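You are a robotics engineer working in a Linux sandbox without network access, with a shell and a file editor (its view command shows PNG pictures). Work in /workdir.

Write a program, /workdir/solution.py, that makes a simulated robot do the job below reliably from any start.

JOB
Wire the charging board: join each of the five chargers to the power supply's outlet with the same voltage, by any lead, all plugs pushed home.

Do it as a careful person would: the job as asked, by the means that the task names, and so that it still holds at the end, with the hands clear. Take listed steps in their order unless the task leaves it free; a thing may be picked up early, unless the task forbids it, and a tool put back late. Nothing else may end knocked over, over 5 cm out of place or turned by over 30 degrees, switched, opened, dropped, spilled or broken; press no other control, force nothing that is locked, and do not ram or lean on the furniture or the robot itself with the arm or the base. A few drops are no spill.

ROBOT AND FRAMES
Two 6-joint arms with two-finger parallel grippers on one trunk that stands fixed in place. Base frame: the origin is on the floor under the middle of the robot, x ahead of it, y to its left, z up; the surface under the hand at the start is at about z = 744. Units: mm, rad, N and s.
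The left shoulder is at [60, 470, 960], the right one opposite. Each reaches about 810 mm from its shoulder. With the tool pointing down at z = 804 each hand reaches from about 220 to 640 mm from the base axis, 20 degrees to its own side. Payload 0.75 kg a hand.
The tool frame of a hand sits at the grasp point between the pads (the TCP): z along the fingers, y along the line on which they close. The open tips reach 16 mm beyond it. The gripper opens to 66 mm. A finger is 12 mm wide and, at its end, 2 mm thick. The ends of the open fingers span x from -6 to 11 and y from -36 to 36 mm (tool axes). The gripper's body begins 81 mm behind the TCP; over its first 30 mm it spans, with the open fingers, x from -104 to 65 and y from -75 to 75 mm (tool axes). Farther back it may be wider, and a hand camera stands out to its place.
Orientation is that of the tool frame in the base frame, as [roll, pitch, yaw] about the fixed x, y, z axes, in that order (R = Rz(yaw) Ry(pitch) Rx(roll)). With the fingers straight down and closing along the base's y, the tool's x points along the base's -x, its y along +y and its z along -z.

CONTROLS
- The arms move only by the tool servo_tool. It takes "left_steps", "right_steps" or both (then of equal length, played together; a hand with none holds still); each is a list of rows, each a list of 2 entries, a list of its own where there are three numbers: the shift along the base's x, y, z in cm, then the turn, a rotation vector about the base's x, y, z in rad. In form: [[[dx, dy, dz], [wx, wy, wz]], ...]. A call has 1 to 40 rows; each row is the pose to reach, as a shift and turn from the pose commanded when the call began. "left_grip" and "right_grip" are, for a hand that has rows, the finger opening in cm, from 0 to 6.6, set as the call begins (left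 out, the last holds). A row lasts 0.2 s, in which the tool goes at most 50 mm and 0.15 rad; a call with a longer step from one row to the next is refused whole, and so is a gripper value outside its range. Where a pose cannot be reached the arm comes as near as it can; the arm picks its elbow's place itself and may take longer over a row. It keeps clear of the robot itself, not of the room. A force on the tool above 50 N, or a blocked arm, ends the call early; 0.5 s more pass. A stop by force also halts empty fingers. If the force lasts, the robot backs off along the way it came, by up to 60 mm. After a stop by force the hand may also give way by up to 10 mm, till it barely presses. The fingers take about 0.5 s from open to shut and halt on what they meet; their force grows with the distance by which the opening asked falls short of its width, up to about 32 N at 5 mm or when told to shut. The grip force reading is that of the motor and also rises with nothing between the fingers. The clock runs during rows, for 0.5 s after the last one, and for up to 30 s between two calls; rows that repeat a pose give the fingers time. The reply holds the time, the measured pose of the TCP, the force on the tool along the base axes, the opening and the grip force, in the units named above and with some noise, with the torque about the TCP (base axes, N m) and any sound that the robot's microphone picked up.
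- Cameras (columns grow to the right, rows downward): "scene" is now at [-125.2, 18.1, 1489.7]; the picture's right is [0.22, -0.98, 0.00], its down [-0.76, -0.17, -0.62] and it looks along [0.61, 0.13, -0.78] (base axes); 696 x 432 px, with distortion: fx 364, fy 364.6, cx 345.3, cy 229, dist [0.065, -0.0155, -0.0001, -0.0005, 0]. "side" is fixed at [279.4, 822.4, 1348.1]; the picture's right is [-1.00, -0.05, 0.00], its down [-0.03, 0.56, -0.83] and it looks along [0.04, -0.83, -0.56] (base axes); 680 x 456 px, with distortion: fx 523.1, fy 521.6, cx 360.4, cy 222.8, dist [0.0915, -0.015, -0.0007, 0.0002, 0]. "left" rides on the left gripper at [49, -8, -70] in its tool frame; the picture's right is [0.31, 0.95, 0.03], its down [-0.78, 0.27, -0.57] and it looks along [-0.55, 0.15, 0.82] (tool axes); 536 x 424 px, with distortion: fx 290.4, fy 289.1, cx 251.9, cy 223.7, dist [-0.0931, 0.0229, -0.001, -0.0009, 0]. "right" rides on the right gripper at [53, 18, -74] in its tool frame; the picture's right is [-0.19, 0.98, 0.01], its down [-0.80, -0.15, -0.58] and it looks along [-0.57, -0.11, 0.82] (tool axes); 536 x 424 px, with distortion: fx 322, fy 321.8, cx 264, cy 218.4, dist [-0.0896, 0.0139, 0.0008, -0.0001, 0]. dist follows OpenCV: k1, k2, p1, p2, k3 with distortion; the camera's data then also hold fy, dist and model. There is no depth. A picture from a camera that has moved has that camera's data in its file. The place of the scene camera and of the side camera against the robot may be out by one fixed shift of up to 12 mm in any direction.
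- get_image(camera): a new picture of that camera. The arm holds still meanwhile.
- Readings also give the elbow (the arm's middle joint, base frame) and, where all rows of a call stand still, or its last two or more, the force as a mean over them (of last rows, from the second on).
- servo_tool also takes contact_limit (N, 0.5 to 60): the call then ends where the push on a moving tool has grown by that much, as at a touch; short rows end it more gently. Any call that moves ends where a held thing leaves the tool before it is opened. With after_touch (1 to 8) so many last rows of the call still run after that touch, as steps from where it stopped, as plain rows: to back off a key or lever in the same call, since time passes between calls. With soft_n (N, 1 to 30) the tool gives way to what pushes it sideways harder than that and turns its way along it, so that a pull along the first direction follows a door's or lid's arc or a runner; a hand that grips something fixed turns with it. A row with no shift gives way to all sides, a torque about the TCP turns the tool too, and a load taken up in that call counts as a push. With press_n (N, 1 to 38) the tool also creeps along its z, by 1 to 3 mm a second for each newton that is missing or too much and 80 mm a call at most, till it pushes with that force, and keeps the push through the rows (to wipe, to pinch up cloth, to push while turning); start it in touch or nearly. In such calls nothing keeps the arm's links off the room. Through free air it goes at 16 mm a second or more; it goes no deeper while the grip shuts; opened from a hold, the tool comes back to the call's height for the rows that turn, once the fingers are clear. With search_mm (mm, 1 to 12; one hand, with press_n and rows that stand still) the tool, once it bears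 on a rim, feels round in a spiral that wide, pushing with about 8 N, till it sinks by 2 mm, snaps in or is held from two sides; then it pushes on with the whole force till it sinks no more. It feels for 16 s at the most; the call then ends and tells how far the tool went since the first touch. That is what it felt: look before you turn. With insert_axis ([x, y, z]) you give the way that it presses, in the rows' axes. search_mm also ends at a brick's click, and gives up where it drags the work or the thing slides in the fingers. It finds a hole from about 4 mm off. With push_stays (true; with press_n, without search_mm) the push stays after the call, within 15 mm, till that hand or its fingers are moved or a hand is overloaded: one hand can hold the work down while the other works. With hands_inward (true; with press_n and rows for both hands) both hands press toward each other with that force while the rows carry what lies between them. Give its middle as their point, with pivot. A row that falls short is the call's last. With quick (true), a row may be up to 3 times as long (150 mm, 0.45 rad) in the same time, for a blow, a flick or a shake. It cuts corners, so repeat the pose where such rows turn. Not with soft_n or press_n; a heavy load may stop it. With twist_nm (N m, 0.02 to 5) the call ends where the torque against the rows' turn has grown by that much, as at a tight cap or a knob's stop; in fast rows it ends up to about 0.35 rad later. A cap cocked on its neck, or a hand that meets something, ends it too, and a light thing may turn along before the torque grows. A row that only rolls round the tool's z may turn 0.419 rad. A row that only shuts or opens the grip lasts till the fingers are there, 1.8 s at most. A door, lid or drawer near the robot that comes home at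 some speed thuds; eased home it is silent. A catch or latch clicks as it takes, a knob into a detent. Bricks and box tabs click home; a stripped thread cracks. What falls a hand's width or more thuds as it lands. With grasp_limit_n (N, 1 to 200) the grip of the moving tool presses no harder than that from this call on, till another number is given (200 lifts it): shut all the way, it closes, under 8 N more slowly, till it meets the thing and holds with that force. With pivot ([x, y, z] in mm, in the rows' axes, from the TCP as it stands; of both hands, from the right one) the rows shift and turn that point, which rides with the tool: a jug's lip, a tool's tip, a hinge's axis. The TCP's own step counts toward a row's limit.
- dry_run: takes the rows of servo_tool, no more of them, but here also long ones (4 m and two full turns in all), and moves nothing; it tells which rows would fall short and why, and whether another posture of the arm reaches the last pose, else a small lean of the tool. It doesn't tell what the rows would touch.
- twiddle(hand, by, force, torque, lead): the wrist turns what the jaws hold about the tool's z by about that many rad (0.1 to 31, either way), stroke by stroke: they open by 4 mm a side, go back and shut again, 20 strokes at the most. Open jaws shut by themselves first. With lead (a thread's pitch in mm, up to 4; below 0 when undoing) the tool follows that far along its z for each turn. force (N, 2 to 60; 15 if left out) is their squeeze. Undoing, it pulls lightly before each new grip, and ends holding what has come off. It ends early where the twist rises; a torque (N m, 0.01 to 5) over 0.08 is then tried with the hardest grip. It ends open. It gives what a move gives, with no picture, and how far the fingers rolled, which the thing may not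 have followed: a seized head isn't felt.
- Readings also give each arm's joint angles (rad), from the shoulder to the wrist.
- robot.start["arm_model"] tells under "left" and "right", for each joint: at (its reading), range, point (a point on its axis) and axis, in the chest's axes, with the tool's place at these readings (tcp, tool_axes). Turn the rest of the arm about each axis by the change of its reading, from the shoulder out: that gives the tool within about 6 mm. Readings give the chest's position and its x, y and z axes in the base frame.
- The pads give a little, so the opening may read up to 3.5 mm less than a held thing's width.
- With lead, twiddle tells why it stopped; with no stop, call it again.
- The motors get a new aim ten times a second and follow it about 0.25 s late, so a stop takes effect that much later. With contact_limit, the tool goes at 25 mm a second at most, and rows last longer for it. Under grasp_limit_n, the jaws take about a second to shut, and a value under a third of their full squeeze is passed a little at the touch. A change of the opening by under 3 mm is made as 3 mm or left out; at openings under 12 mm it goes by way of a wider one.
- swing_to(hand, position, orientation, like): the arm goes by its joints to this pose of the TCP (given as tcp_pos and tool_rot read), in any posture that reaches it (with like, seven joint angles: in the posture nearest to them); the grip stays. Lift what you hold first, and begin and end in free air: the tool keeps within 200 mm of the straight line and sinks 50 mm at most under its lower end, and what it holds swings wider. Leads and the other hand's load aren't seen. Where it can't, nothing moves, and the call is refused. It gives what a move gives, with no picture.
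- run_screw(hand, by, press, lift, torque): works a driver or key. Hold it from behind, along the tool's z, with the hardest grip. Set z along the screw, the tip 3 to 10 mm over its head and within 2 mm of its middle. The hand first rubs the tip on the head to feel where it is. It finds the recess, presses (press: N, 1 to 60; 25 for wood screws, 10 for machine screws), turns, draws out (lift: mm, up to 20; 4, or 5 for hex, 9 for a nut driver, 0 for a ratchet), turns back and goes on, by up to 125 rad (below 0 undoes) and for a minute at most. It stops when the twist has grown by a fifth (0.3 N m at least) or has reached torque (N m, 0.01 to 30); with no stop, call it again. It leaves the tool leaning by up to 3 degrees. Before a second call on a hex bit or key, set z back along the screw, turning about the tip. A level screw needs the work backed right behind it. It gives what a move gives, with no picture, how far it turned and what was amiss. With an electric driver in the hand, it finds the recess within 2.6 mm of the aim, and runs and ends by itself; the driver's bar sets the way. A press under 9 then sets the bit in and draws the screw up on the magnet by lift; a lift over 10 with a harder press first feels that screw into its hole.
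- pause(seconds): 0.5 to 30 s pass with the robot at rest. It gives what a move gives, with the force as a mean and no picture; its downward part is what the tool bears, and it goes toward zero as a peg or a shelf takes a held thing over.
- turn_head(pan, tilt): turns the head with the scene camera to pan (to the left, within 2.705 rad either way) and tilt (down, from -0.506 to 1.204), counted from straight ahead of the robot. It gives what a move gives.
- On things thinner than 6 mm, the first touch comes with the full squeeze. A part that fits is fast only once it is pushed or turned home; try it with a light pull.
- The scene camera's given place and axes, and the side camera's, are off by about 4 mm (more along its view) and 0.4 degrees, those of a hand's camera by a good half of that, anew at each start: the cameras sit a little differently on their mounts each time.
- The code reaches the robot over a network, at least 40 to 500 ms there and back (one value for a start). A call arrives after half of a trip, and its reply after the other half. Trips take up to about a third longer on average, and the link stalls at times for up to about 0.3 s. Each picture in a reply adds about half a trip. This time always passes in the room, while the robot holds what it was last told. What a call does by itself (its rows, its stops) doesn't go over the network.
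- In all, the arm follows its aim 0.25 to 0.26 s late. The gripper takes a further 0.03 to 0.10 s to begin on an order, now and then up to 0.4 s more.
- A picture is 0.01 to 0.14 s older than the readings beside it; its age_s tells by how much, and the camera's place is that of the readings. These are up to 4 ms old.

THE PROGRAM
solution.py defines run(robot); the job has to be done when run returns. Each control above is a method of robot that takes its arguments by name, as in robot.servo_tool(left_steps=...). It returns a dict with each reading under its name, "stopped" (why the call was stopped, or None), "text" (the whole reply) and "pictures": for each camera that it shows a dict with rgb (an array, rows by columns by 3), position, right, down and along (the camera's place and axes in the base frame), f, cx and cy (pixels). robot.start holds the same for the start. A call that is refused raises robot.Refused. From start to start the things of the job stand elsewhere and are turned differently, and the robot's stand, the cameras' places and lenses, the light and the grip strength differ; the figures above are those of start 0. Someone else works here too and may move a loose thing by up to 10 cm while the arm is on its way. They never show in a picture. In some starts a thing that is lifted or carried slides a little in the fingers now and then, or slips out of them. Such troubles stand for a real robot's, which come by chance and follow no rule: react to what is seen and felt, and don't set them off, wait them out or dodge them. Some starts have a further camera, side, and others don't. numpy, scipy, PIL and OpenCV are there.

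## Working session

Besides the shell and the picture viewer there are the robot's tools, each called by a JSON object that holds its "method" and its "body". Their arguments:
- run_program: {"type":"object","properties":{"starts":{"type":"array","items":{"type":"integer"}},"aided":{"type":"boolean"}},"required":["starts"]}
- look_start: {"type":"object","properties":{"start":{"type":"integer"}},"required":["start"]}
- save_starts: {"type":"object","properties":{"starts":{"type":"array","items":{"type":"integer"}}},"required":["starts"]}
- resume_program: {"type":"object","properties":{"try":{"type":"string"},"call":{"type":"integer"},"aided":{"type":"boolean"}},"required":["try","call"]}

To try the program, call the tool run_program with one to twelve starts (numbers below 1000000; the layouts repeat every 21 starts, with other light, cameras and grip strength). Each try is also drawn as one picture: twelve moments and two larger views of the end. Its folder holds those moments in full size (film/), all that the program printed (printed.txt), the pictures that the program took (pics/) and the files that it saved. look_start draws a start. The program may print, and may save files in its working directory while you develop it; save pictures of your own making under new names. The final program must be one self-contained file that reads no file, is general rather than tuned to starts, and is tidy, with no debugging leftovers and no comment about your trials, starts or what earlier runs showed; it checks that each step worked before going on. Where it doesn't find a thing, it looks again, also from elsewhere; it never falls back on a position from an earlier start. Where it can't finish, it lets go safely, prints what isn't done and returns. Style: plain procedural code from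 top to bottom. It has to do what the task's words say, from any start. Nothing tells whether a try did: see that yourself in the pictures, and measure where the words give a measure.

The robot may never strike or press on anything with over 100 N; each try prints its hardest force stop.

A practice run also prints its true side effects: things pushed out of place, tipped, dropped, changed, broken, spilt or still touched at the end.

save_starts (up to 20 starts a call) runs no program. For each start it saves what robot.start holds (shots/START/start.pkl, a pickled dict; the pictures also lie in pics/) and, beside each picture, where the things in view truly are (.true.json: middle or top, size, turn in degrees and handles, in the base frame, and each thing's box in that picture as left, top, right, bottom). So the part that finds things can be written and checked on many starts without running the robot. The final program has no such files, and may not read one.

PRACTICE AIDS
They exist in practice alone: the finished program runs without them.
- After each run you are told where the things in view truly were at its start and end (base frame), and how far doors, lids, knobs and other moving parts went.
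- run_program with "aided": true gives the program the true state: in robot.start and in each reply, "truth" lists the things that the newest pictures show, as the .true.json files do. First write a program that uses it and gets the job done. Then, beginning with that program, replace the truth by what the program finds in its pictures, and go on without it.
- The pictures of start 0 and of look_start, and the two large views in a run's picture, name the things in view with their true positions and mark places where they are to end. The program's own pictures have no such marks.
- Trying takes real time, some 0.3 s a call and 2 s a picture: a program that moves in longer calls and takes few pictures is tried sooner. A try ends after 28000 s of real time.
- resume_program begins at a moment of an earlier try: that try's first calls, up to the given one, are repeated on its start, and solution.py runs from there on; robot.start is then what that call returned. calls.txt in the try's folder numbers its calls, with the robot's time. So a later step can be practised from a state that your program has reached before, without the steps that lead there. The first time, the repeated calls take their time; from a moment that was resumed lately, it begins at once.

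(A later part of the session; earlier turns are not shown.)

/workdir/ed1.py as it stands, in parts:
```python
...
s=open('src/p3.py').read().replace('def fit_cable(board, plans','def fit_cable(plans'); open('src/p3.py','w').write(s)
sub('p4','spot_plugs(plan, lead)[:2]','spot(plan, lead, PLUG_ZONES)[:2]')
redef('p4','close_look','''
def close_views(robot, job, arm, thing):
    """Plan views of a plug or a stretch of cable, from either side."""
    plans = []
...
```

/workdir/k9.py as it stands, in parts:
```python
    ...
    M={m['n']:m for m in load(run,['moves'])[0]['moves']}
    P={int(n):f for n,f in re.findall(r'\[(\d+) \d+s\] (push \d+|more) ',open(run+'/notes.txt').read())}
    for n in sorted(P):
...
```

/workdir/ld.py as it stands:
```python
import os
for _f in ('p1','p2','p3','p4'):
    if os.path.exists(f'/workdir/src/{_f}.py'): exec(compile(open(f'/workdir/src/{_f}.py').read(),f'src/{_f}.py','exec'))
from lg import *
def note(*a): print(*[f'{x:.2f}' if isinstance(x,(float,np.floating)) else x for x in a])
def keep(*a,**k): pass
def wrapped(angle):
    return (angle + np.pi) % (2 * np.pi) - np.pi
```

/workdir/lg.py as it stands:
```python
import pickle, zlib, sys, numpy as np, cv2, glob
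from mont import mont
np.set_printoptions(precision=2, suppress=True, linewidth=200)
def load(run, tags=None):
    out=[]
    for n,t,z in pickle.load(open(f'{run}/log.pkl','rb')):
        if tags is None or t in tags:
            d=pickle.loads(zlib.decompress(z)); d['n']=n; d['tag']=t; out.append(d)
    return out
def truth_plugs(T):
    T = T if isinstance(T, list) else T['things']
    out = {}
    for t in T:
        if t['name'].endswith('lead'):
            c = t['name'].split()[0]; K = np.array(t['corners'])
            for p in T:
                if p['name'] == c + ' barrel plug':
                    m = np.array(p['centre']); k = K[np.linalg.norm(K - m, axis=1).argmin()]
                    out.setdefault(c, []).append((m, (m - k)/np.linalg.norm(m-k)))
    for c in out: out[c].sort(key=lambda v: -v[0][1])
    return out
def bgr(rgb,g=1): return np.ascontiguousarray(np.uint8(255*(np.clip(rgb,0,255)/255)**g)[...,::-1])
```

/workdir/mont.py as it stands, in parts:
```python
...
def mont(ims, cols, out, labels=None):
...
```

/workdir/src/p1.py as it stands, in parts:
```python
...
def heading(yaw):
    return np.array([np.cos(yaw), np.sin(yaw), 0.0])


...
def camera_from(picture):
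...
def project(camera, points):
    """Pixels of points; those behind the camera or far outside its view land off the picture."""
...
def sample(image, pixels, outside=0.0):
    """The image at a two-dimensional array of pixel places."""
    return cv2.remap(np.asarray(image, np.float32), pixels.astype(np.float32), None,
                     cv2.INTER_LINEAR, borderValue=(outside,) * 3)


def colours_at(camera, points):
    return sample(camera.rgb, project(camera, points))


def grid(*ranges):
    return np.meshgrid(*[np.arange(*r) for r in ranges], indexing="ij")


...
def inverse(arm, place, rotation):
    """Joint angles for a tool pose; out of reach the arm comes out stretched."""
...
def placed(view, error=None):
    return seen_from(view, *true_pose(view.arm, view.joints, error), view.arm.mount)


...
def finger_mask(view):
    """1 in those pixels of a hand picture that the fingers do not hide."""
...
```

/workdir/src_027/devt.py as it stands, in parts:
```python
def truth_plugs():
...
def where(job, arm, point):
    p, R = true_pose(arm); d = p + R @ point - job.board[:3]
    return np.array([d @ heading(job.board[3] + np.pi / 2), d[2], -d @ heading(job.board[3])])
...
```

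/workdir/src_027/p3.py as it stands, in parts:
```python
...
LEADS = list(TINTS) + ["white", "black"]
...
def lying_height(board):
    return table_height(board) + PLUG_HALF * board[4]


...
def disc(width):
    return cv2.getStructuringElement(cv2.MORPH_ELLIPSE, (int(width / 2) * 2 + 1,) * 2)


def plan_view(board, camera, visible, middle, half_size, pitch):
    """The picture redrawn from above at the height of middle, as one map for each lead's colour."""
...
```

```bash
cd /workdir && python3 ev.py runs/029_start13[49] runs/029_start14* | cut -c1-420; python3 ev.py runs/029_start137 | cut -c1-520
```

```text
== runs/029_start134 pairs True out 0.2 z-range 0 OK steps 13 gaps [0.5, 0.0, 0.5, 1.0, 0.5, 1.0, 0.0, 1.0, 0.5, 1.0] forces  20+0.1 20+0.8 20+0.1 20+1.2 24+0.4 28+1.6 24+0.1 20+0.2 24+0.2 20+1.1
  [356] yellow to 8 [-88 20] yaw 1.40 s0.43 | hold r behind 38 room [12. 12.] roll -0.30 m -0.92 | cl 2.00 h 1.89 lat -1.06 | lay at [-95 85] 1.00
  [390] yellow to 8 [-100 59] yaw 2.09 s0.88 | hold r behind 118 room [12. 12.]   | cl 0.00 h 0.91 lat 0.21
  [413] yellow to 8 [-115 37] yaw 1.75 s0.73 | hold r direct behind 3.50 room [3.5 12.] roll -0.30 m -0.88 | cl 10.30 h 3.63 lat 2.29 | front [-0.43 1.02 3.05] | push 40 [-0.14 1.26 -7.96] | FAILED | front [-0.63 1.73 2.51] | push 40 [-0.49 3.06 -5.93] | FAILED | front [0.37 -2.93 2.66] | push 40 [-0.15 1.16 -8.27] | FAILED | lay at [-200 70] 0
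== runs/029_start139 pairs True out 0.5 z-range 1 OK steps 11 gaps [1.5, 1.0, -1.5, 1.5, 0.5, 1.0, 0.0, 1.5, 0.5, 1.0] forces  20+0.6 16+0.2 20+0.7 24+0.3 16+0.1 24+0.1 24+0.1 16+0.5 20+0.1 20+1.1
  [231] black to 4 [-95 192] yaw -1.75 s0.95 | hold l behind 46 room [7.5 12.]   | cl 1.90 h 1.08 lat -1.49 | lay at [-50 159] 0.50
== runs/029_start141 pairs True out 0.4 z-range 1 OK steps 10 gaps [1.5, 1.0, 0.5, -0.5, 0.0, 1.0, 1.0, 0.5, 0.0, 1.0] forces  20+0.1 24+0.0 20+-0.1 20+0.0 20+0.9 24+1.4 20+0.2 20+0.5 20+0.4 20+1.5
  [111] blue to 2 [210 49] yaw 1.75 s1.04 | hold l direct behind 1 room [12. 12.] roll -0.30 m -0.80 | cl 12.90 h 4.44 lat 0.27 | front [-0.31 0.02 3.33] | push 24 [-0.46 1.34 -11.36] | SEATED 2
== runs/029_start142 pairs True out 0.5 z-range 1 OK steps 13 gaps [0.5, 1.0, 0.0, 0.5, 0.0, 0.5, 1.5, 1.0, 1.0, 1.0] forces  24+0.2 24+0.2 20+0.7 16+0.2 24+0.0 28+-0.0 20+0.6 16+1.3 20+0.2 24+-0.1
  [109] yellow to 2 [191 50] yaw 2.44 s0.99 | hold l behind 1 room [12. 12.]  flip m -0.40 | cl 10.30 h 0.66 lat -1.64 | lay at [234 100] -0.50
  [266] red to 4 [-123 135] yaw -1.57 s1.23 | hold r behind 1 room [12. 1.5]   | cl 10.30 h 4.58 lat -3.66 | lay at [-65 100] 0.50
  [385] yellow to 7 [-176 102] yaw -1.22 s0.91 | hold r behind 1 room [12. 0.]   | cl 10.30 h 4.17 lat -2.97 | lay at [-200 145] 0
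== runs/029_start143 pairs True out 0.6 z-range 0 OK steps 12 gaps [0.5, -1.5, 1.0, 0.5, 0.5, 0.0, 0.0, 0.5, 1.0, 1.0] forces  20+1.9 20+1.0 24+0.2 20+1.1 24+-0.5 24+0.1 24+0.1 24+0.0 20+0.2 20+0.9
  [65] yellow to 3 [215 64] yaw 1.57 s0.97 | hold l direct behind 1 room [12. 3.5] roll -0.15 m -0.70 | cl 13.70 h 6.34 lat 0.91
  [250] black to 4 [-113 174] yaw -1.57 s0.52 | hold r behind -1.50 room [1.5 9.]   | cl 10.60 h 2.95 lat -2.09 | lay at [-65 129] 0
  [402] white to 8 [-146 137] yaw -1.57 s1.21 | hold r direct behind 1 room [12. 12.]  m -0.03 | cl 14.10 h 1.15 lat -0.08 | front [-0.11 0.69 2.46] | push 24 [-0.24 -0.39 -7.72] | SEATED 8
== runs/029_start144 pairs True out 0.5 z-range 1 OK steps 12 gaps [1.0, 1.0, 1.0, 1.0, 0.5, 0.5, 0.5, 0.5, 0.5, 1.0] forces  16+0.3 16+0.2 16+0.4 12+0.7 16+0.3 16+0.0 16+0.5 16+-0.0 16+0.2 12+1.1
  [263] white to 6 [-148 167] yaw -1.57 s0.64 | fit 0.56 moved [-1.67 2.63 -1.21] dyaw 0.07 pitch 0.01 | hold l behind 1 room [12. 0.]  m -0.18 | cl 10.00 h 5.89 lat -0.73 | lay at [-95 115] 0
  [295] white to 6 [-97 116] yaw -1.05 s0.83 | hold l behind 1 room [12. 0.]   | cl 10.00 h 4.72 lat -0.48 | lay at [-80 69] 0
== runs/029_start137 pairs False out 150.3 z-range 30 BAD steps 45 gaps [] forces  24+1.2 20+0.1 24+0.2 20+-0.0 20+0.2 24+-0.1 16+0.8 24+0.4 20+0.2
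  [104] white to 2 [42 69] yaw 0.00 s1.08 | fit 0.00 moved [4.36 -3.08 2.91] dyaw 0.04 pitch -0.02
  [116] white to 2 [55 126] yaw 2.97 s1.15 | fit 0.20 moved [-4.65 -15.4 0.59] dyaw 2.43 pitch -0.01
  [129] blue to 2 [225 90] yaw 1.22 s0.95 | hold l behind 46 room [12. 12.]   | cl 2.50 h 1.07 lat 0.82 | lay at [174 115] 0
  [199] red to 1 [149 228] yaw 1.92 s0.94 | hold l direct behind 1 room [12. 12.] roll 0.15 m -0.40 | cl 12.00 h 1.55 lat 1.75 | front [0.57 0.45 2.08] | push 24 [0.26 1.79 -9.44] | SEATED 1
  [413] yellow to 8 [-204 75] yaw -1.92 s0.48 | hold r behind 1 room [8. 12.]  flip m -0.31 | cl 10.70 h 1.74 lat 1.76 | lay at [-245 130] 0
  [489] sweep
  [514] white to 9 [-228 65] yaw -0.70 s0.97 | fit 0.01 moved [12.53 9.21 0.03] dyaw -0.93 pitch 0.00
  [526] sweep
  [551] white to 9 [-387 30] yaw 0.17 s0.60 | fit 0.42 moved [-25.42 -6.03 10.36] dyaw -1.90 pitch 0.06 | hold r direct behind 1 room [12. 9.] roll 0.15 m -0.40 | cl 14.10 h 25.45 lat -10.43 | lay at [-289 69] 0.50
  [583] white to 9 [-262 31] yaw 0.17 s0.81 | fit 0.17 moved [-21.67 -2.71 2.21] dyaw -3.00 pitch 0.08
  [595] white to 9 [-299 39] yaw -1.22 s0.56 | fit 0.42 moved [2.53 39.23 0.36] dyaw 1.60 pitch -0.00 | hold r direct behind 1 room [5.5 12.] roll 0.15 m -0.29 | ['stop 5 (right hand): the force on the tool passed its limit at 50 N (the readings are'] | cl 0.00 h 31.36 lat -4.38
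  [622] white to 9 [-228 65] yaw -0.70 s0.72 | fit 0.14 moved [-0.87 -25.46 -0.39] dyaw -1.40 pitch 0.00
  [634] sweep
  [659] white to 9 [-132 136] yaw 1.40 s0.92 | fit 0.13 moved [-2.31 15.65 -0.86] dyaw 1.32 pitch -0.01
  [671] sweep
  [696] white to 9 [-183 161] yaw -2.09 s0.62 | fit 0.14 moved [-28.81 -6.63 0.84] dyaw -1.40 pitch 0.00
  [710] sweep
  [735] white to 9 [-228 63] yaw -0.52 s1.00 | fit 0.12 moved [-1.34 -30.27 0.41] dyaw 2.58 pitch 0.00
  [747] sweep
  [772] white to 9 [-57 157] yaw -1.05 s0.54 | fit 0.07 moved [23.06 15.48 0.65] dyaw 0.02 pitch 0.00
  [785] sweep
  [810] white to 9 [-177 99] yaw 2.09 s0.64 | fit 0.03 moved [25.24 -22.05 -0.57] dyaw -1.36 pitch -0.00
  [822] sweep
  [847] white to 9 [-338 180] yaw -1.57 s1.19 | fit 0.30 moved [-0.79 40.13 -0.85] dyaw -1.67 pitch -0.02
  [859] sweep
  [884] white to 9 [-337 176] yaw -1.57 s1.14 | fit 0.33 moved [14.41 -55.82 0.24] dyaw -2.80 pitch -0.00
  [896] sweep
  [921] white to 9 [-130 135] yaw 1.40 s1.12 | fit 0.16 moved [-15.7 23.62 2.01] dyaw -3.01 pitch -0.02
  [933] sweep
  [958] white to 5 [23 63] yaw -2.27 s0.87 | fit 0.00 moved [-30.76 -23.72 -6.11] dyaw 2.62 pitch -0.01
  [971] sweep
  [996] white to 9 [-405 270] yaw 1.57 s0.51 | fit 0.43 moved [0.18 9.01 -4.62] dyaw 1.49 pitch 0.11 | hold r direct behind 1 room [12. 12.]  m -0.59 | ['heard: thud'] | cl 0.00 h -0.00 lat 4.49
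  [1022] sweep
  [1047] white to 9 [-299 176] yaw 1.05 s0.68 | fit 0.05 moved [44.45 -6.53 -6.84] dyaw -1.23 pitch 0.10
  [1059] sweep
  [1084] white to 9 [-297 174] yaw 1.05 s0.71 | fit 0.00 moved [40.48 -29.59 -1.91] dyaw -1.11 pitch 0.01
  [1096] sweep
  [1164] white to 5 [-227 69] yaw -0.70 s1.19 | fit 0.00 moved [-2.19 10.59 -0.17] dyaw 0.22 pitch 0.00
  [1176] white to 5 [-10 120] yaw -2.44 s1.00 | fit -0.16 moved [-15.44 -16.03 9.96] dyaw -2.32 pitch 0.27
  [1188] sweep
  [1213] white to 5 [25 63] yaw -2.44 s0.70 | fit 0.06 moved [-13.87 -32.21 1.57] dyaw -1.34 pitch -0.01
  [1226] sweep
  [1251] white to 5 [158 175] yaw 1.92 s0.70 | fit 0.00 moved [8.99 2.32 -2.1] dyaw 0.08 pitch -0.00
  [1266] pull white | cable [6 119] 0.01 [0. 3.] | cable [-200 82] 0.01 [0. 0.] | cable [36 70] 0.01 [0. 0.]
  [1300] white to 5 [-227 69] yaw -0.70 s1.22 | fit 0.00 moved [8.84 3.12 -0.56] dyaw -0.27 pitch 0.00
  [1312] white to 5 [-10 120] yaw -2.44 s1.01 | fit -0.04 moved [-3.52 -3.7 0.39] dyaw 0.27 pitch 0.01
  [1324] sweep
  [1349] white to 5 [25 63] yaw -2.44 s0.76 | fit 0.12 moved [-5.84 -41.99 -2.93] dyaw -0.68 pitch -0.06
  [1362] sweep
  [1387] white to 5 [154 175] yaw 1.92 s0.79 | fit 0.00 moved [11.22 0.42 -2.96] dyaw 0.06 pitch -0.01
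  [1402] pull white | cable [6 122] 0.00 [1. 0.] | cable [-200 82] 0.01 [0. 0.] | cable [41 74] 0.01 [0. 12.]
  [1436] white to 5 [-227 69] yaw -0.70 s1.20 | fit 0.09 moved [-33.91 -19.76 -0.96] dyaw 2.63 pitch 0.00
  [1448] white to 5 [-10 120] yaw -2.44 s0.95 | fit 0.00 moved [46.38 -0.72 -0.06] dyaw 2.92 pitch 0.00
  [1460] sweep
  [1485] white to 5 [25 63] yaw -2.44 s0.72 | fit 0.12 moved [0.54 -41.7 -2.12] dyaw 2.16 pitch -0.04
  [1498] sweep
  [1523] white to 5 [-321 168] yaw -1.75 s1.24 | fit 0.00 moved [-1.63 -33.96 1.14] dyaw -1.13 pitch 0.01
  [1535] pull white | cable [6 119] 0.01 [0. 4.] | cable [-200 82] 0.01 [0. 0.] | cable [42 74] 0.01 [0. 12.] | 
```

View /workdir/runs/029_start137/film.png

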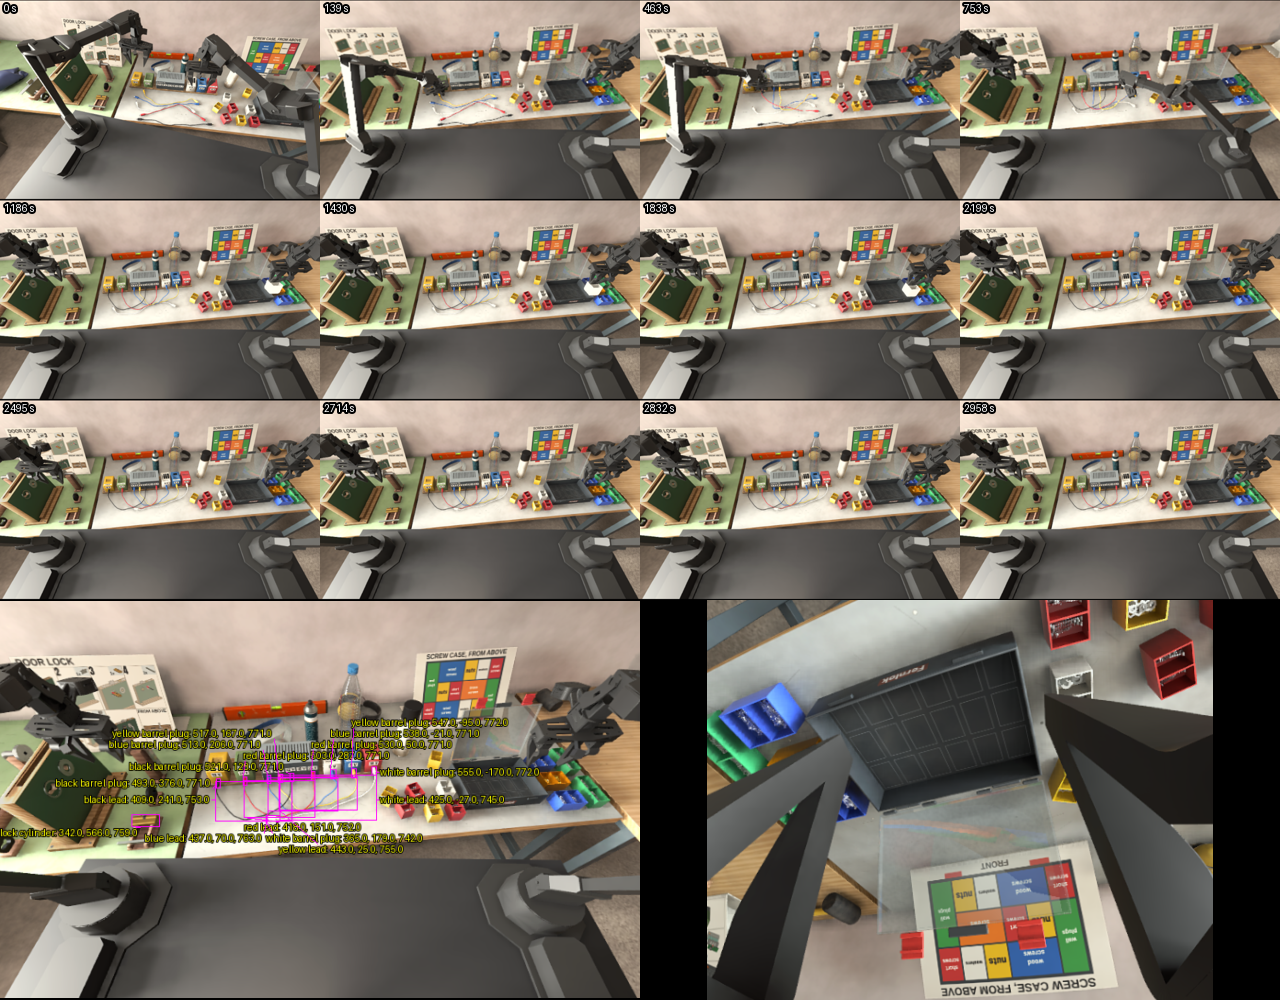

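```bash
cd /workdir && cat ld.py h10.py j6.py j9.py | head -90
```

```text
import os
for _f in ('p1','p2','p3','p4'):
    if os.path.exists(f'/workdir/src/{_f}.py'): exec(compile(open(f'/workdir/src/{_f}.py').read(),f'src/{_f}.py','exec'))
from lg import *
def note(*a): print(*[f'{x:.2f}' if isinstance(x,(float,np.floating)) else x for x in a])
def keep(*a,**k): pass
def wrapped(angle):
    return (angle + np.pi) % (2 * np.pi) - np.pi
from ld import *
# scene plan views of a run:  h10.py run first last
run=sys.argv[1]; a,b=int(sys.argv[2]),int(sys.argv[3]); ims=[];lab=[]
for d in load(run,['scene']):
    if a<=d['n']<=b:
        B=d['board']; al,ou=np.meshgrid(np.arange(400,-480,-1.7),np.arange(-40,340,1.7))
        pts=on_board(B,al.ravel(),lying_height(B)-B[2],ou.ravel()).reshape(al.shape+(3,))
        ims.append(bgr(colours_at(d['view'],pts))); lab.append(str(d['n']))
mont(ims,3,'v/m.png',lab)
from ld import *
ims=[];lab=[]
for a in sys.argv[1:]:
  run,ns=a.split(':'); ns=list(map(int,ns.split(',')))
  L=load('runs/'+run,['look'])
  for n in ns:
    d=[d for d in L if d['n']>=n][0]
    b=d['board'];f=d['fit'];plans=[plan_view(b,v,finger_mask(v),d['plug'].place-globals().get('BACK',0)*heading(d['plug'].yaw),(globals().get('HALF',100),)*2,0.5) for v in d['views']]
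    H=trace_lead(b,plans,f)
    for h in H: h.room=finger_room(plans,h)
    print(run,d['n'],' '.join(f'{h.behind}:{h.room[0]:g}/{h.room[1]:g}' for h in H))
    for p,v in zip(plans,d['views']):
        im=bgr(colours_at(v,p.points),.8)
        for h in H: cv2.circle(im,tuple(np.int32(plan_pixels(p,h.place[None])[0])),2,(0,255,0) if min(h.room)>3 else (255,0,255),-1)
        ims.append(cv2.resize(im,(260,260),interpolation=cv2.INTER_AREA)); lab.append(f"{run[9:]} {d['n']} {f.lead}")
mont(ims,6,'v/m.png',lab)
from ld import *
ims=[];lab=[]
for a in sys.argv[1:]:
  run,ns=a.split(':'); ns=list(map(int,ns.split(',')))
  L=load('runs/'+run,['look','scene'])
  for n in ns:
    d=[d for d in L if d['n']>=n and d['tag']=='look'][0]; s=[s for s in L if s['n']<d['n'] and s['tag']=='scene'][-1]
    b=d['board'];f=d['fit'];plans=[plan_view(b,v,finger_mask(v),d['plug'].place,(100,)*2,0.5) for v in d['views']]
    c=s['view']; P=plan_view(b,c,np.ones(c.rgb.shape[:2]),on_board(b,-40,lying_height(b)-b[2],140),(210,460),2.0)
    for p,v in zip([P]+plans,[c]+d['views']):
        pts=plans[0].points[70:-70,70:-70]
        ims+=[bgr(colours_at(v,pts)),np.uint8(255*sample(p.maps[f.lead],plan_pixels(p,pts)))]; lab+=[f"{run[9:]} {d['n']} {f.score:.2f}",'']
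mont(ims,6,'v/m.png',lab)
```

```bash
cd /workdir && python3 j9.py 029_start137:514,735,1251,1387 && python3 - <<'P'
from ld import *
L=load('runs/029_start137',['look'])
ims=[];lab=[]
for n in (514,1251,551):
    d=[d for d in L if d['n']>=n][0]
    for v in d['views']: ims.append(cv2.resize(v.rgb[...,::-1],None,fx=.75,fy=.75,interpolation=cv2.INTER_AREA)); lab.append(str(d['n']))
mont(ims,3,'v/m2.png',lab)
P
cat lg.py
```

```text
import pickle, zlib, sys, numpy as np, cv2, glob
from mont import mont
np.set_printoptions(precision=2, suppress=True, linewidth=200)
def load(run, tags=None):
    out=[]
    for n,t,z in pickle.load(open(f'{run}/log.pkl','rb')):
        if tags is None or t in tags:
            d=pickle.loads(zlib.decompress(z)); d['n']=n; d['tag']=t; out.append(d)
    return out
def truth_plugs(T):
    T = T if isinstance(T, list) else T['things']
    out = {}
    for t in T:
        if t['name'].endswith('lead'):
            c = t['name'].split()[0]; K = np.array(t['corners'])
            for p in T:
                if p['name'] == c + ' barrel plug':
                    m = np.array(p['centre']); k = K[np.linalg.norm(K - m, axis=1).argmin()]
                    out.setdefault(c, []).append((m, (m - k)/np.linalg.norm(m-k)))
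    for c in out: out[c].sort(key=lambda v: -v[0][1])
    return out
def bgr(rgb,g=1): return np.ascontiguousarray(np.uint8(255*(np.clip(rgb,0,255)/255)**g)[...,::-1])
```

View /workdir/v/m.png

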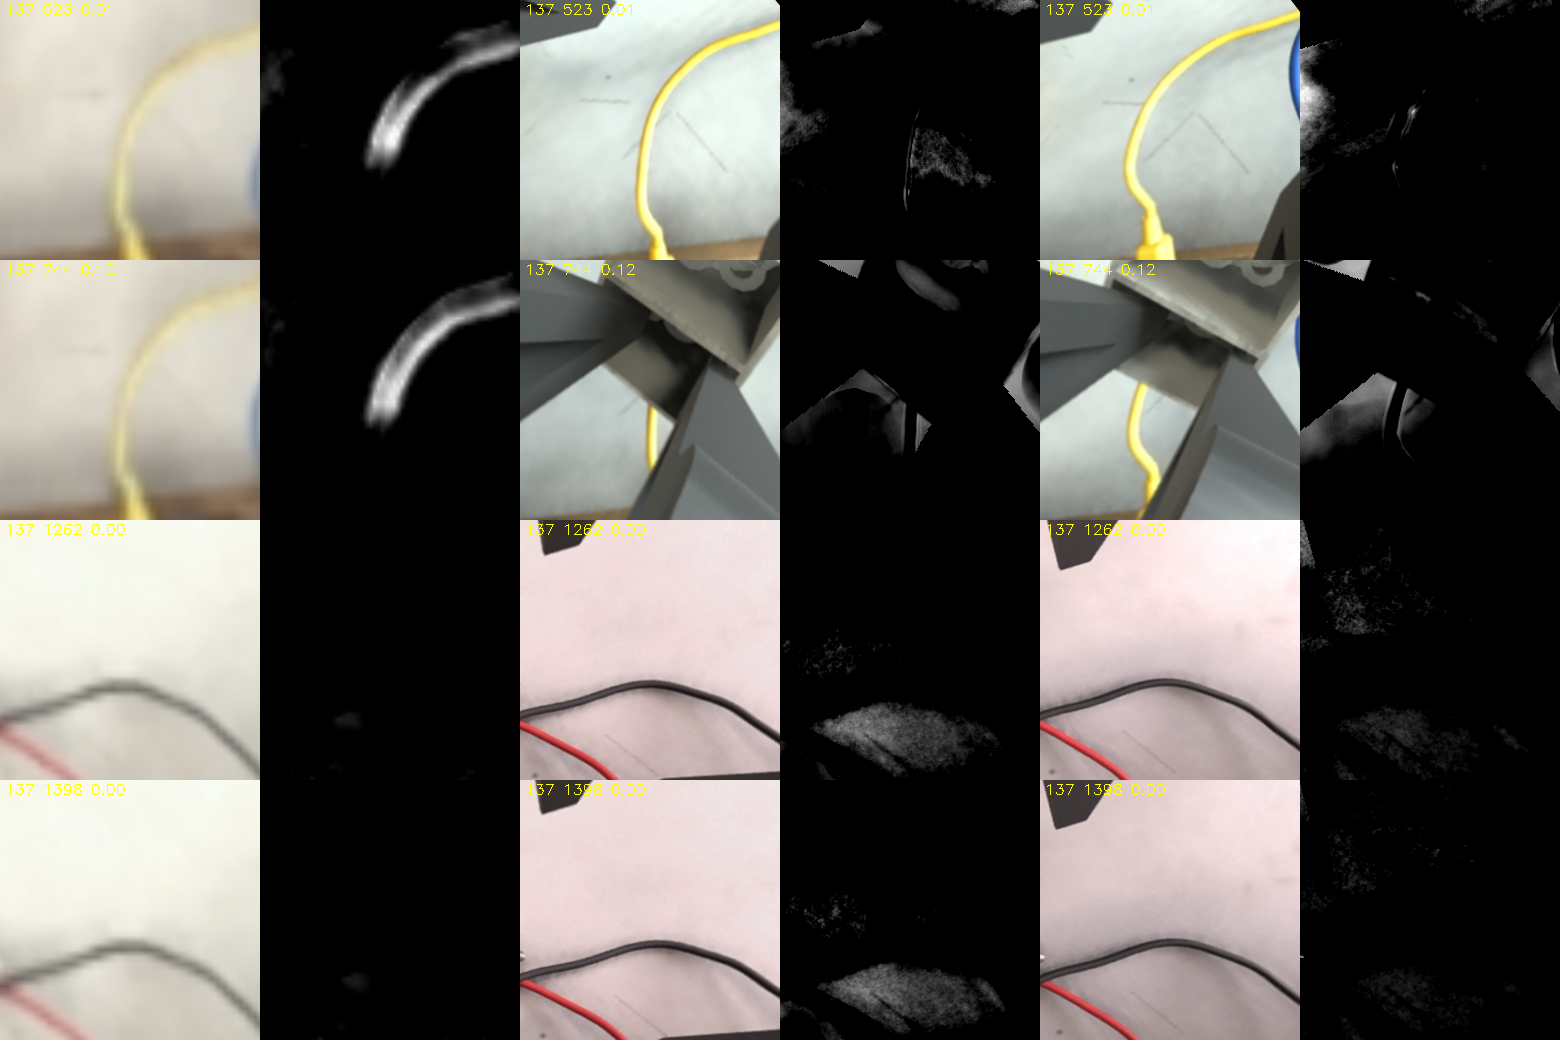

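View /workdir/v/m2.png

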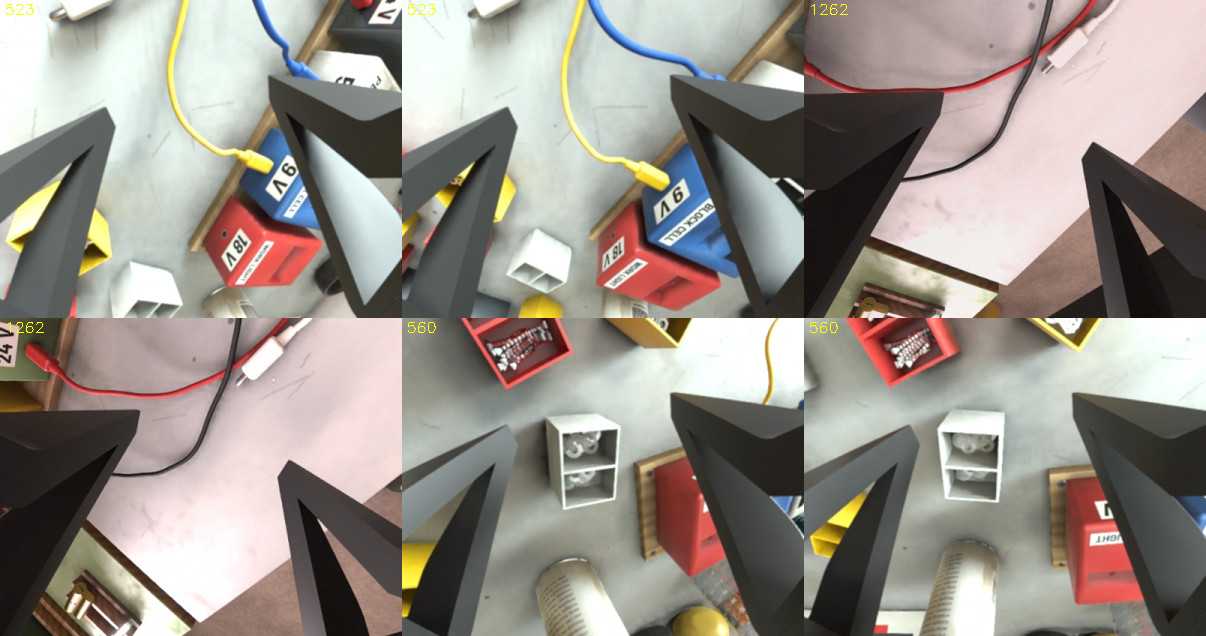

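```bash
cd /workdir && ls runs | awk -F_ '{print $1}' | uniq -c | tr '\n' ' '; ls runs/029_start137/pics | wc -l; ls runs/029_start137/pics | sed -n '200,206p'; cat runs/029_start137/pics/$(ls runs/029_start137/pics | grep json | grep -v scene | sed -n 100p) | cut -c1-700; nproc; free -g | head -2; df -h /workdir | tail -1; cat mont.py
```

```text
      1 003       1 004       4 005       2 006       3 007       1 008       8 009       1 010       6 011       2 012       3 013       3 014       3 015       6 016       1 017       8 018       8 019       1 020       8 021       1 022       1 023       1 024       8 025      12 026       8 027       1 028       7 029 728
1282_scene.png
1285_left.json
1285_left.png
1288_left.json
1288_left.png
1291_left.json
1291_left.png
{"position": [322.7, 89.6, 915.8], "right": [-0.78, 0.4313, -0.4534], "down": [0.323, 0.8981, 0.2985], "along": [0.5359, 0.0864, -0.8398], "f": 307.0, "cx": 270.6, "cy": 207.8, "fy": 307.0, "dist": [-0.0532, 0.0102, 0.0001, 0.002, 0], "model": "radial", "age_s": 0.051}
2
               total        used        free      shared  buff/cache   available
Mem:               3           0           3           0           0           3
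/dev/vda        252G  7.8G   74G  10% /
import cv2, numpy as np, sys
def mont(ims, cols, out, labels=None):
    h=max(i.shape[0] for i in ims); w=max(i.shape[1] for i in ims)
    rows=(len(ims)+cols-1)//cols
    M=np.zeros((rows*h,cols*w,3),np.uint8)
    for k,i in enumerate(ims):
        if i.ndim==2: i=cv2.cvtColor(i,cv2.COLOR_GRAY2BGR)
        i=i.copy()
        if labels: cv2.putText(i,str(labels[k]),(4,14),0,0.5,(0,255,255),1)
        M[k//cols*h:k//cols*h+i.shape[0],k%cols*w:k%cols*w+i.shape[1]]=i
    cv2.imwrite(out,M)
if __name__=='__main__':
    cols=int(sys.argv[1]); s=float(sys.argv[2]); fs=sys.argv[3:]
    mont([cv2.resize(cv2.imread(f),None,fx=s,fy=s,interpolation=cv2.INTER_AREA if s<1 else cv2.INTER_CUBIC) for f in fs],cols,'v/m.png',[f.split('/')[-1][:-4] for f in fs])
def plot(x,y,c=None,sz=(290,220),xl=None,yl=None):
    x=np.asarray(x,float);y=np.asarray(y,float); im=np.full((sz[1],sz[0],3),255,np.uint8)
    xl=xl or (x.min(),x.max()); yl=yl or (y.min(),y.max())
    X=lambda v:int(10+(v-xl[0])/(xl[1]-xl[0]+1e-12)*(sz[0]-20)); Y=lambda v:int(sz[1]-16-(v-yl[0])/(yl[1]-yl[0]+1e-12)*(sz[1]-26))
    cv2.line(im,(X(0),0),(X(0),sz[1]),(200,200,200)); cv2.line(im,(0,Y(0)),(sz[0],Y(0)),(200,200,200))
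    pal=[(200,0,0),(0,0,220),(0,160,0),(0,140,220),(120,120,120)]
    for k,(a,b) in enumerate(zip(x,y)): cv2.circle(im,(X(a),Y(b)),2,pal[0 if c is None else int(c[k])],-1)
    cv2.putText(im,f'x {xl[0]:.3g}..{xl[1]:.3g} y {yl[0]:.3g}..{yl[1]:.3g}',(3,sz[1]-3),0,.38,(0,0,0)); im[:,-1]=0; im[-1]=0
    return im
```

```bash
cd /workdir && mkdir -p ds && cat > w1.py <<'P'
from ld import *
# dataset of views with the true lying plugs
def lying(T,b):
    out=[]
    for c,P in truth_plugs(T).items():
        for m,a in P:
            if -6<m[2]-lying_height(b)<14: out.append((c,m,np.arctan2(a[1],a[0])))
    return out
for run in sorted(glob.glob('runs/01[5-9]_*')+glob.glob('runs/02*')+glob.glob('runs/03*')):
    o='ds/'+run[5:].replace('start','')+'.pkl'
    if os.path.exists(o) or not os.path.exists(run+'/log.pkl'): continue
    L=[d for d in load(run,['look','scene']) if d.get('truth') and 'board' in d]
    D=[]
    for d in L:
        V=[d['view']] if d['tag']=='scene' else d['views']
        D.append(dict(n=d['n'],tag=d['tag'],views=V,board=d['board'],true=lying(d['truth'],d['board']),plug=d.get('plug'),fit=d.get('fit'),seated=d.get('seated')))
    if D: open(o,'wb').write(zlib.compress(pickle.dumps(D),1))
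P
python3 w1.py; ls ds | wc -l; du -sh ds; cat > wd.py <<'P'
from ld import *
def ds(name): return pickle.loads(zlib.decompress(open(name if name.endswith('pkl') else f'ds/{name}.pkl','rb').read()))
ALL=sorted(glob.glob('ds/*.pkl'))
def crop(v,m,yaw,pitch=0.5,L=(-45,35),W=20):
    y,x=grid((-W,W,pitch),(*L,pitch))
    return m+x[...,None]*heading(yaw)+y[...,None]*heading(yaw-np.pi/2)
P
cat > w2.py <<'P'
from wd import *
ims=[];lab=[]
for f in ALL:
    D=ds(f); got=None
    for d in D:
        if d['tag']=='scene': s=d; continue
        for c,m,yaw in d['true']:
            v=d['views'][0] if d['views'] else None
            if v and c=='white' and sample(finger_mask(v),project(v,crop(v,m,yaw))).mean()>0.97:
                k=np.linalg.norm(m-v.place)
                if got is None or k<got[0]: got=(k,v,s['views'][0],m,yaw)
    if got:
        k,v,sv,m,yaw=got
        ims.append(np.hstack([bgr(colours_at(u,crop(u,m,yaw,0.8))) for u in (v,sv)])); lab.append(f[7:-4])
mont(ims,7,'v/m.png',lab)
P
python3 w2.py
```

```text
51
1.1G	ds
```

View /workdir/v/m.png

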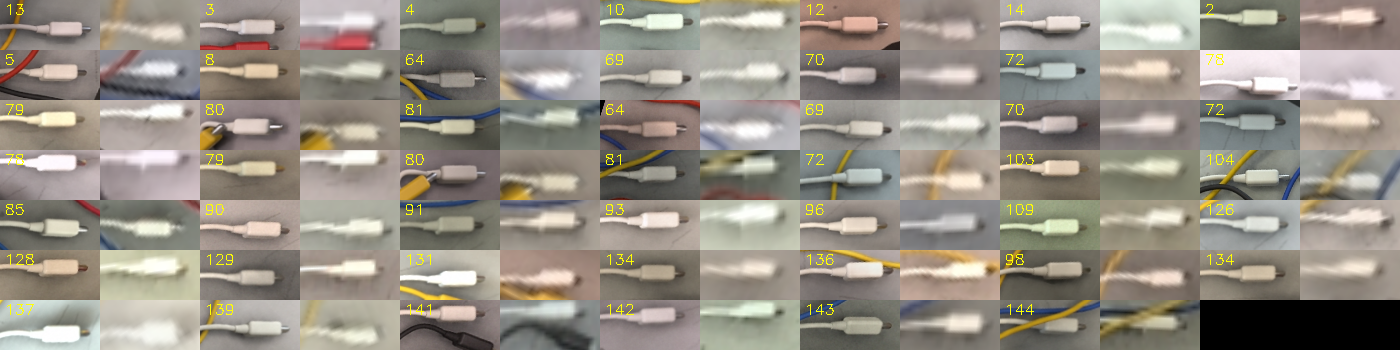

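```bash
cd /workdir && mkdir -p sw && cat > w3.py <<'P'
from wd import *
import re, json
for f in ALL:
    name=f[3:-4]; run='runs/'+name.replace('_','_start')
    if os.path.exists(f'sw/{name}.pkl'): continue
    S=[int(n) for n in re.findall(r'\[(\d+) \d+s\] sweep',open(run+'/notes.txt').read())]
    if not S: continue
    D=ds(f); arms={v.arm.name:v.arm for d in D if d['tag']=='look' for v in d['views']}; out=[]; last=None
    for n in S:
        s=[d for d in D if d['tag']=='scene' and d['n']<=n][-1]
        key=np.round([m for c,m,y in s['true'] if c=='white'],-1).tolist()
        if key==last: continue
        last=key; V=[]
        for p in sorted(glob.glob(run+'/pics/*.json')):
            k,cam=os.path.basename(p)[:-5].split('_')
            if n<int(k)<=n+26 and cam in arms:
                j=json.load(open(p)); j['rgb']=cv2.imread(p[:-4]+'png')[...,::-1].copy(); v=camera_from(j); arm=arms[cam]
                R=v.axes@arm.told_mount[1].T; v.joints=inverse(arm,v.place-R@arm.told_mount[0],R); v.arm,v.opening=arm,66.0; V.append(placed(v))
        out.append(dict(s,n=n,tag='sweep',views=V))
    open(f'sw/{name}.pkl','wb').write(zlib.compress(pickle.dumps(out),1)); print(name,[(d['n'],len(d['views']),sum(c=='white' for c,m,y in d['true'])) for d in out],end='; ')
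P
python3 w3.py
cat > w4.py <<'P'
from wd import *
ims=[];lab=[]
for d in ds('sw/029_137.pkl')[:1]:
    for v in d['views']:
        im=v.rgb[...,::-1].copy()
        for c,m,y in d['true']: cv2.circle(im,tuple(np.int32(project(v,m))),32,(0,200,0),1)
        ims.append(cv2.resize(im,None,fx=.7,fy=.7,interpolation=cv2.INTER_AREA))
mont(ims,4,'v/m.png')
P
python3 w4.py
```

```text
016_5 [(813, 3, 0)]; 019_64 [(213, 3, 1)]; 019_69 [(334, 3, 1)]; 019_78 [(451, 5, 1)]; 019_79 [(357, 2, 1), (492, 2, 1), (536, 10, 1)]; 021_69 [(401, 4, 0)]; 021_72 [(383, 5, 1)]; 022_69 [(24, 0, 0)]; 027_134 [(392, 2, 0)]; 029_137 [(489, 3, 2), (1188, 2, 1)]; 
```

View /workdir/v/m.png

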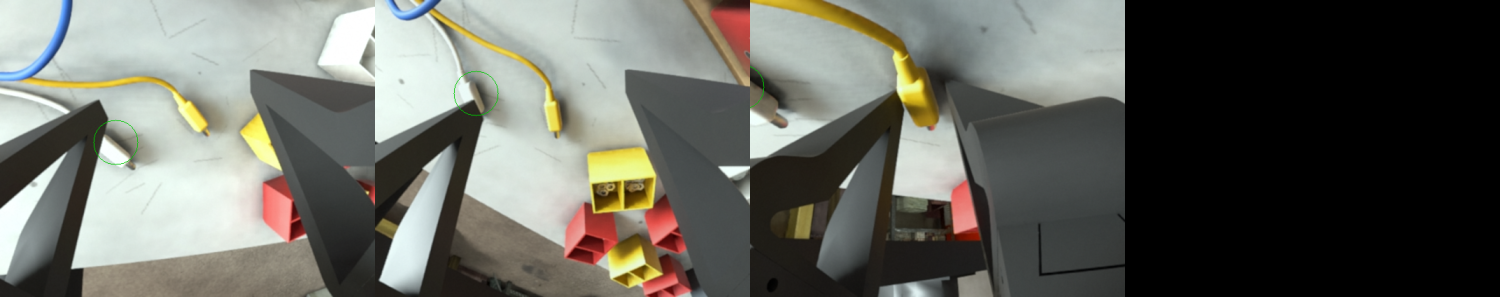

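```bash
cd /workdir && rm sw/* && python3 - <<'P'
s=open('w3.py').read()
s=s.replace("""        for p in sorted(glob.glob(run+'/pics/*.json')):
            k,cam=os.path.basename(p)[:-5].split('_')
            if n<int(k)<=n+26 and cam in arms:
""","""        PP=sorted(glob.glob(run+'/pics/*.json'),key=lambda p:int(os.path.basename(p).split('_')[0]))
        i=[i for i,p in enumerate(PP) if 'scene' in p and np.array_equal(cv2.imread(p[:-4]+'png')[...,::-1],s['views'][0].rgb)]
        if not i: continue
        for p in PP[i[0]+1:i[0]+9]:
            k,cam=os.path.basename(p)[:-5].split('_')
            if cam in arms:
""")
open('w3.py','w').write(s)
P
python3 w3.py; python3 w4.py
```

```text
016_5 [(813, 8, 0)]; 019_64 [(213, 8, 1)]; 019_69 [(334, 8, 1)]; 019_78 [(451, 8, 1)]; 019_79 [(357, 8, 1), (492, 8, 1), (536, 8, 1)]; 021_69 [(401, 8, 0)]; 021_72 [(383, 8, 1)]; 022_69 [(24, 6, 0)]; 027_134 [(392, 8, 0)]; 029_137 [(489, 8, 2), (1188, 8, 1)]; 
```

View /workdir/v/m.png

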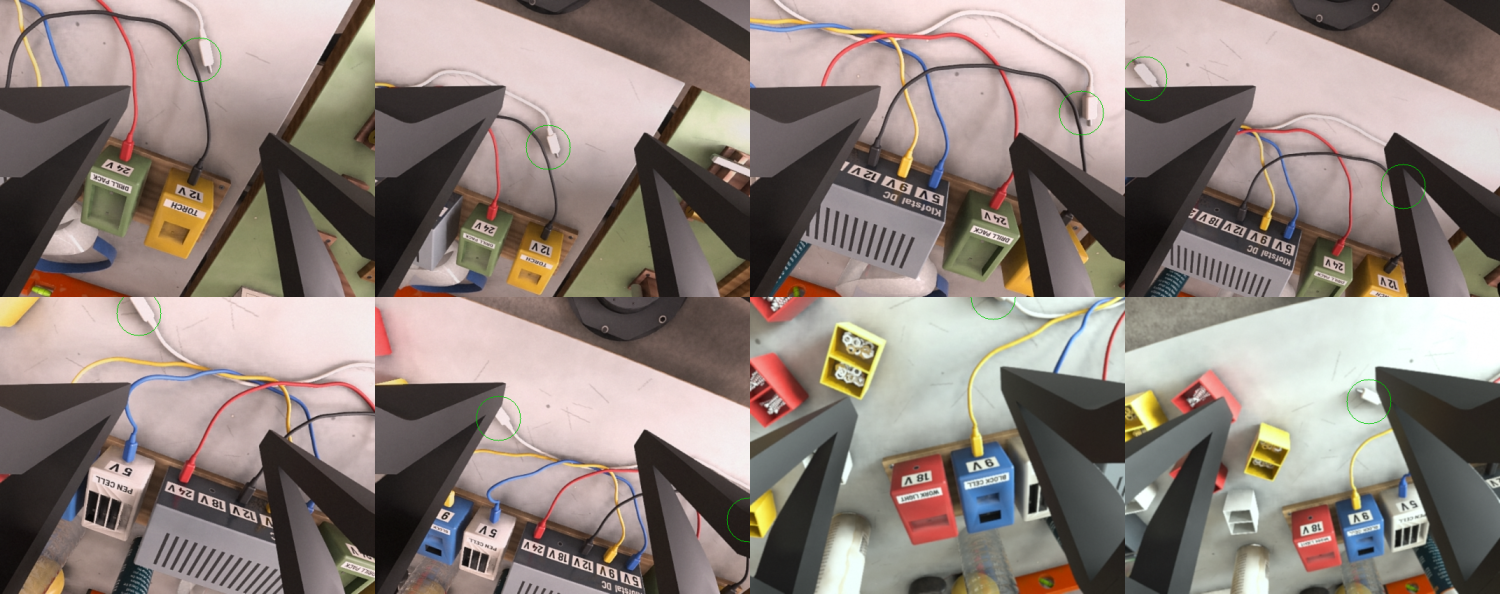

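```bash
cd /workdir && cat > w5.py <<'P'
from wd import *
ims=[];lab=[]
def cases():
    S=ds('sw/029_137.pkl')
    for d in S+ds('sw/019_78.pkl')+[d for d in ds('029_137') if d['n'] in (1262,1130,1131,1132,1133,1134)]:
        for v in d['views']:
            for c,m,y in d['true']:
                if c=='white' and sample(finger_mask(v),project(v,crop(v,m,y,1,(-25,22),10))).min()>0.9: yield d,v,m,y
for d,v,m,y in list(cases())[:12]:
    b=d['board']; p=plan_view(b,v,finger_mask(v),np.r_[m[:2],lying_height(b)],(150,150),1.0)
    L=p.colours[...,0]; others=np.max([p.maps[k] for k in LEADS if k!='white'],0)
    F=np.where((cv2.dilate(others,disc(3))>0.1)|~p.seen,0,L).astype(np.float32)
    th=F-cv2.morphologyEx(F,cv2.MORPH_OPEN,disc(17))
    s=np.s_[90:210,90:210]
    ims+=[np.hstack([bgr(colours_at(v,p.points))[s]]+[cv2.cvtColor(np.uint8(255*np.clip(i[s],0,1)),cv2.COLOR_GRAY2BGR) for i in (0.5+L/0.6,p.maps['white'],th/0.25)])]; lab+=[str(d['n'])]
mont(ims,3,'v/m.png',lab)
P
python3 w5.py
```

```text
(no output)
```

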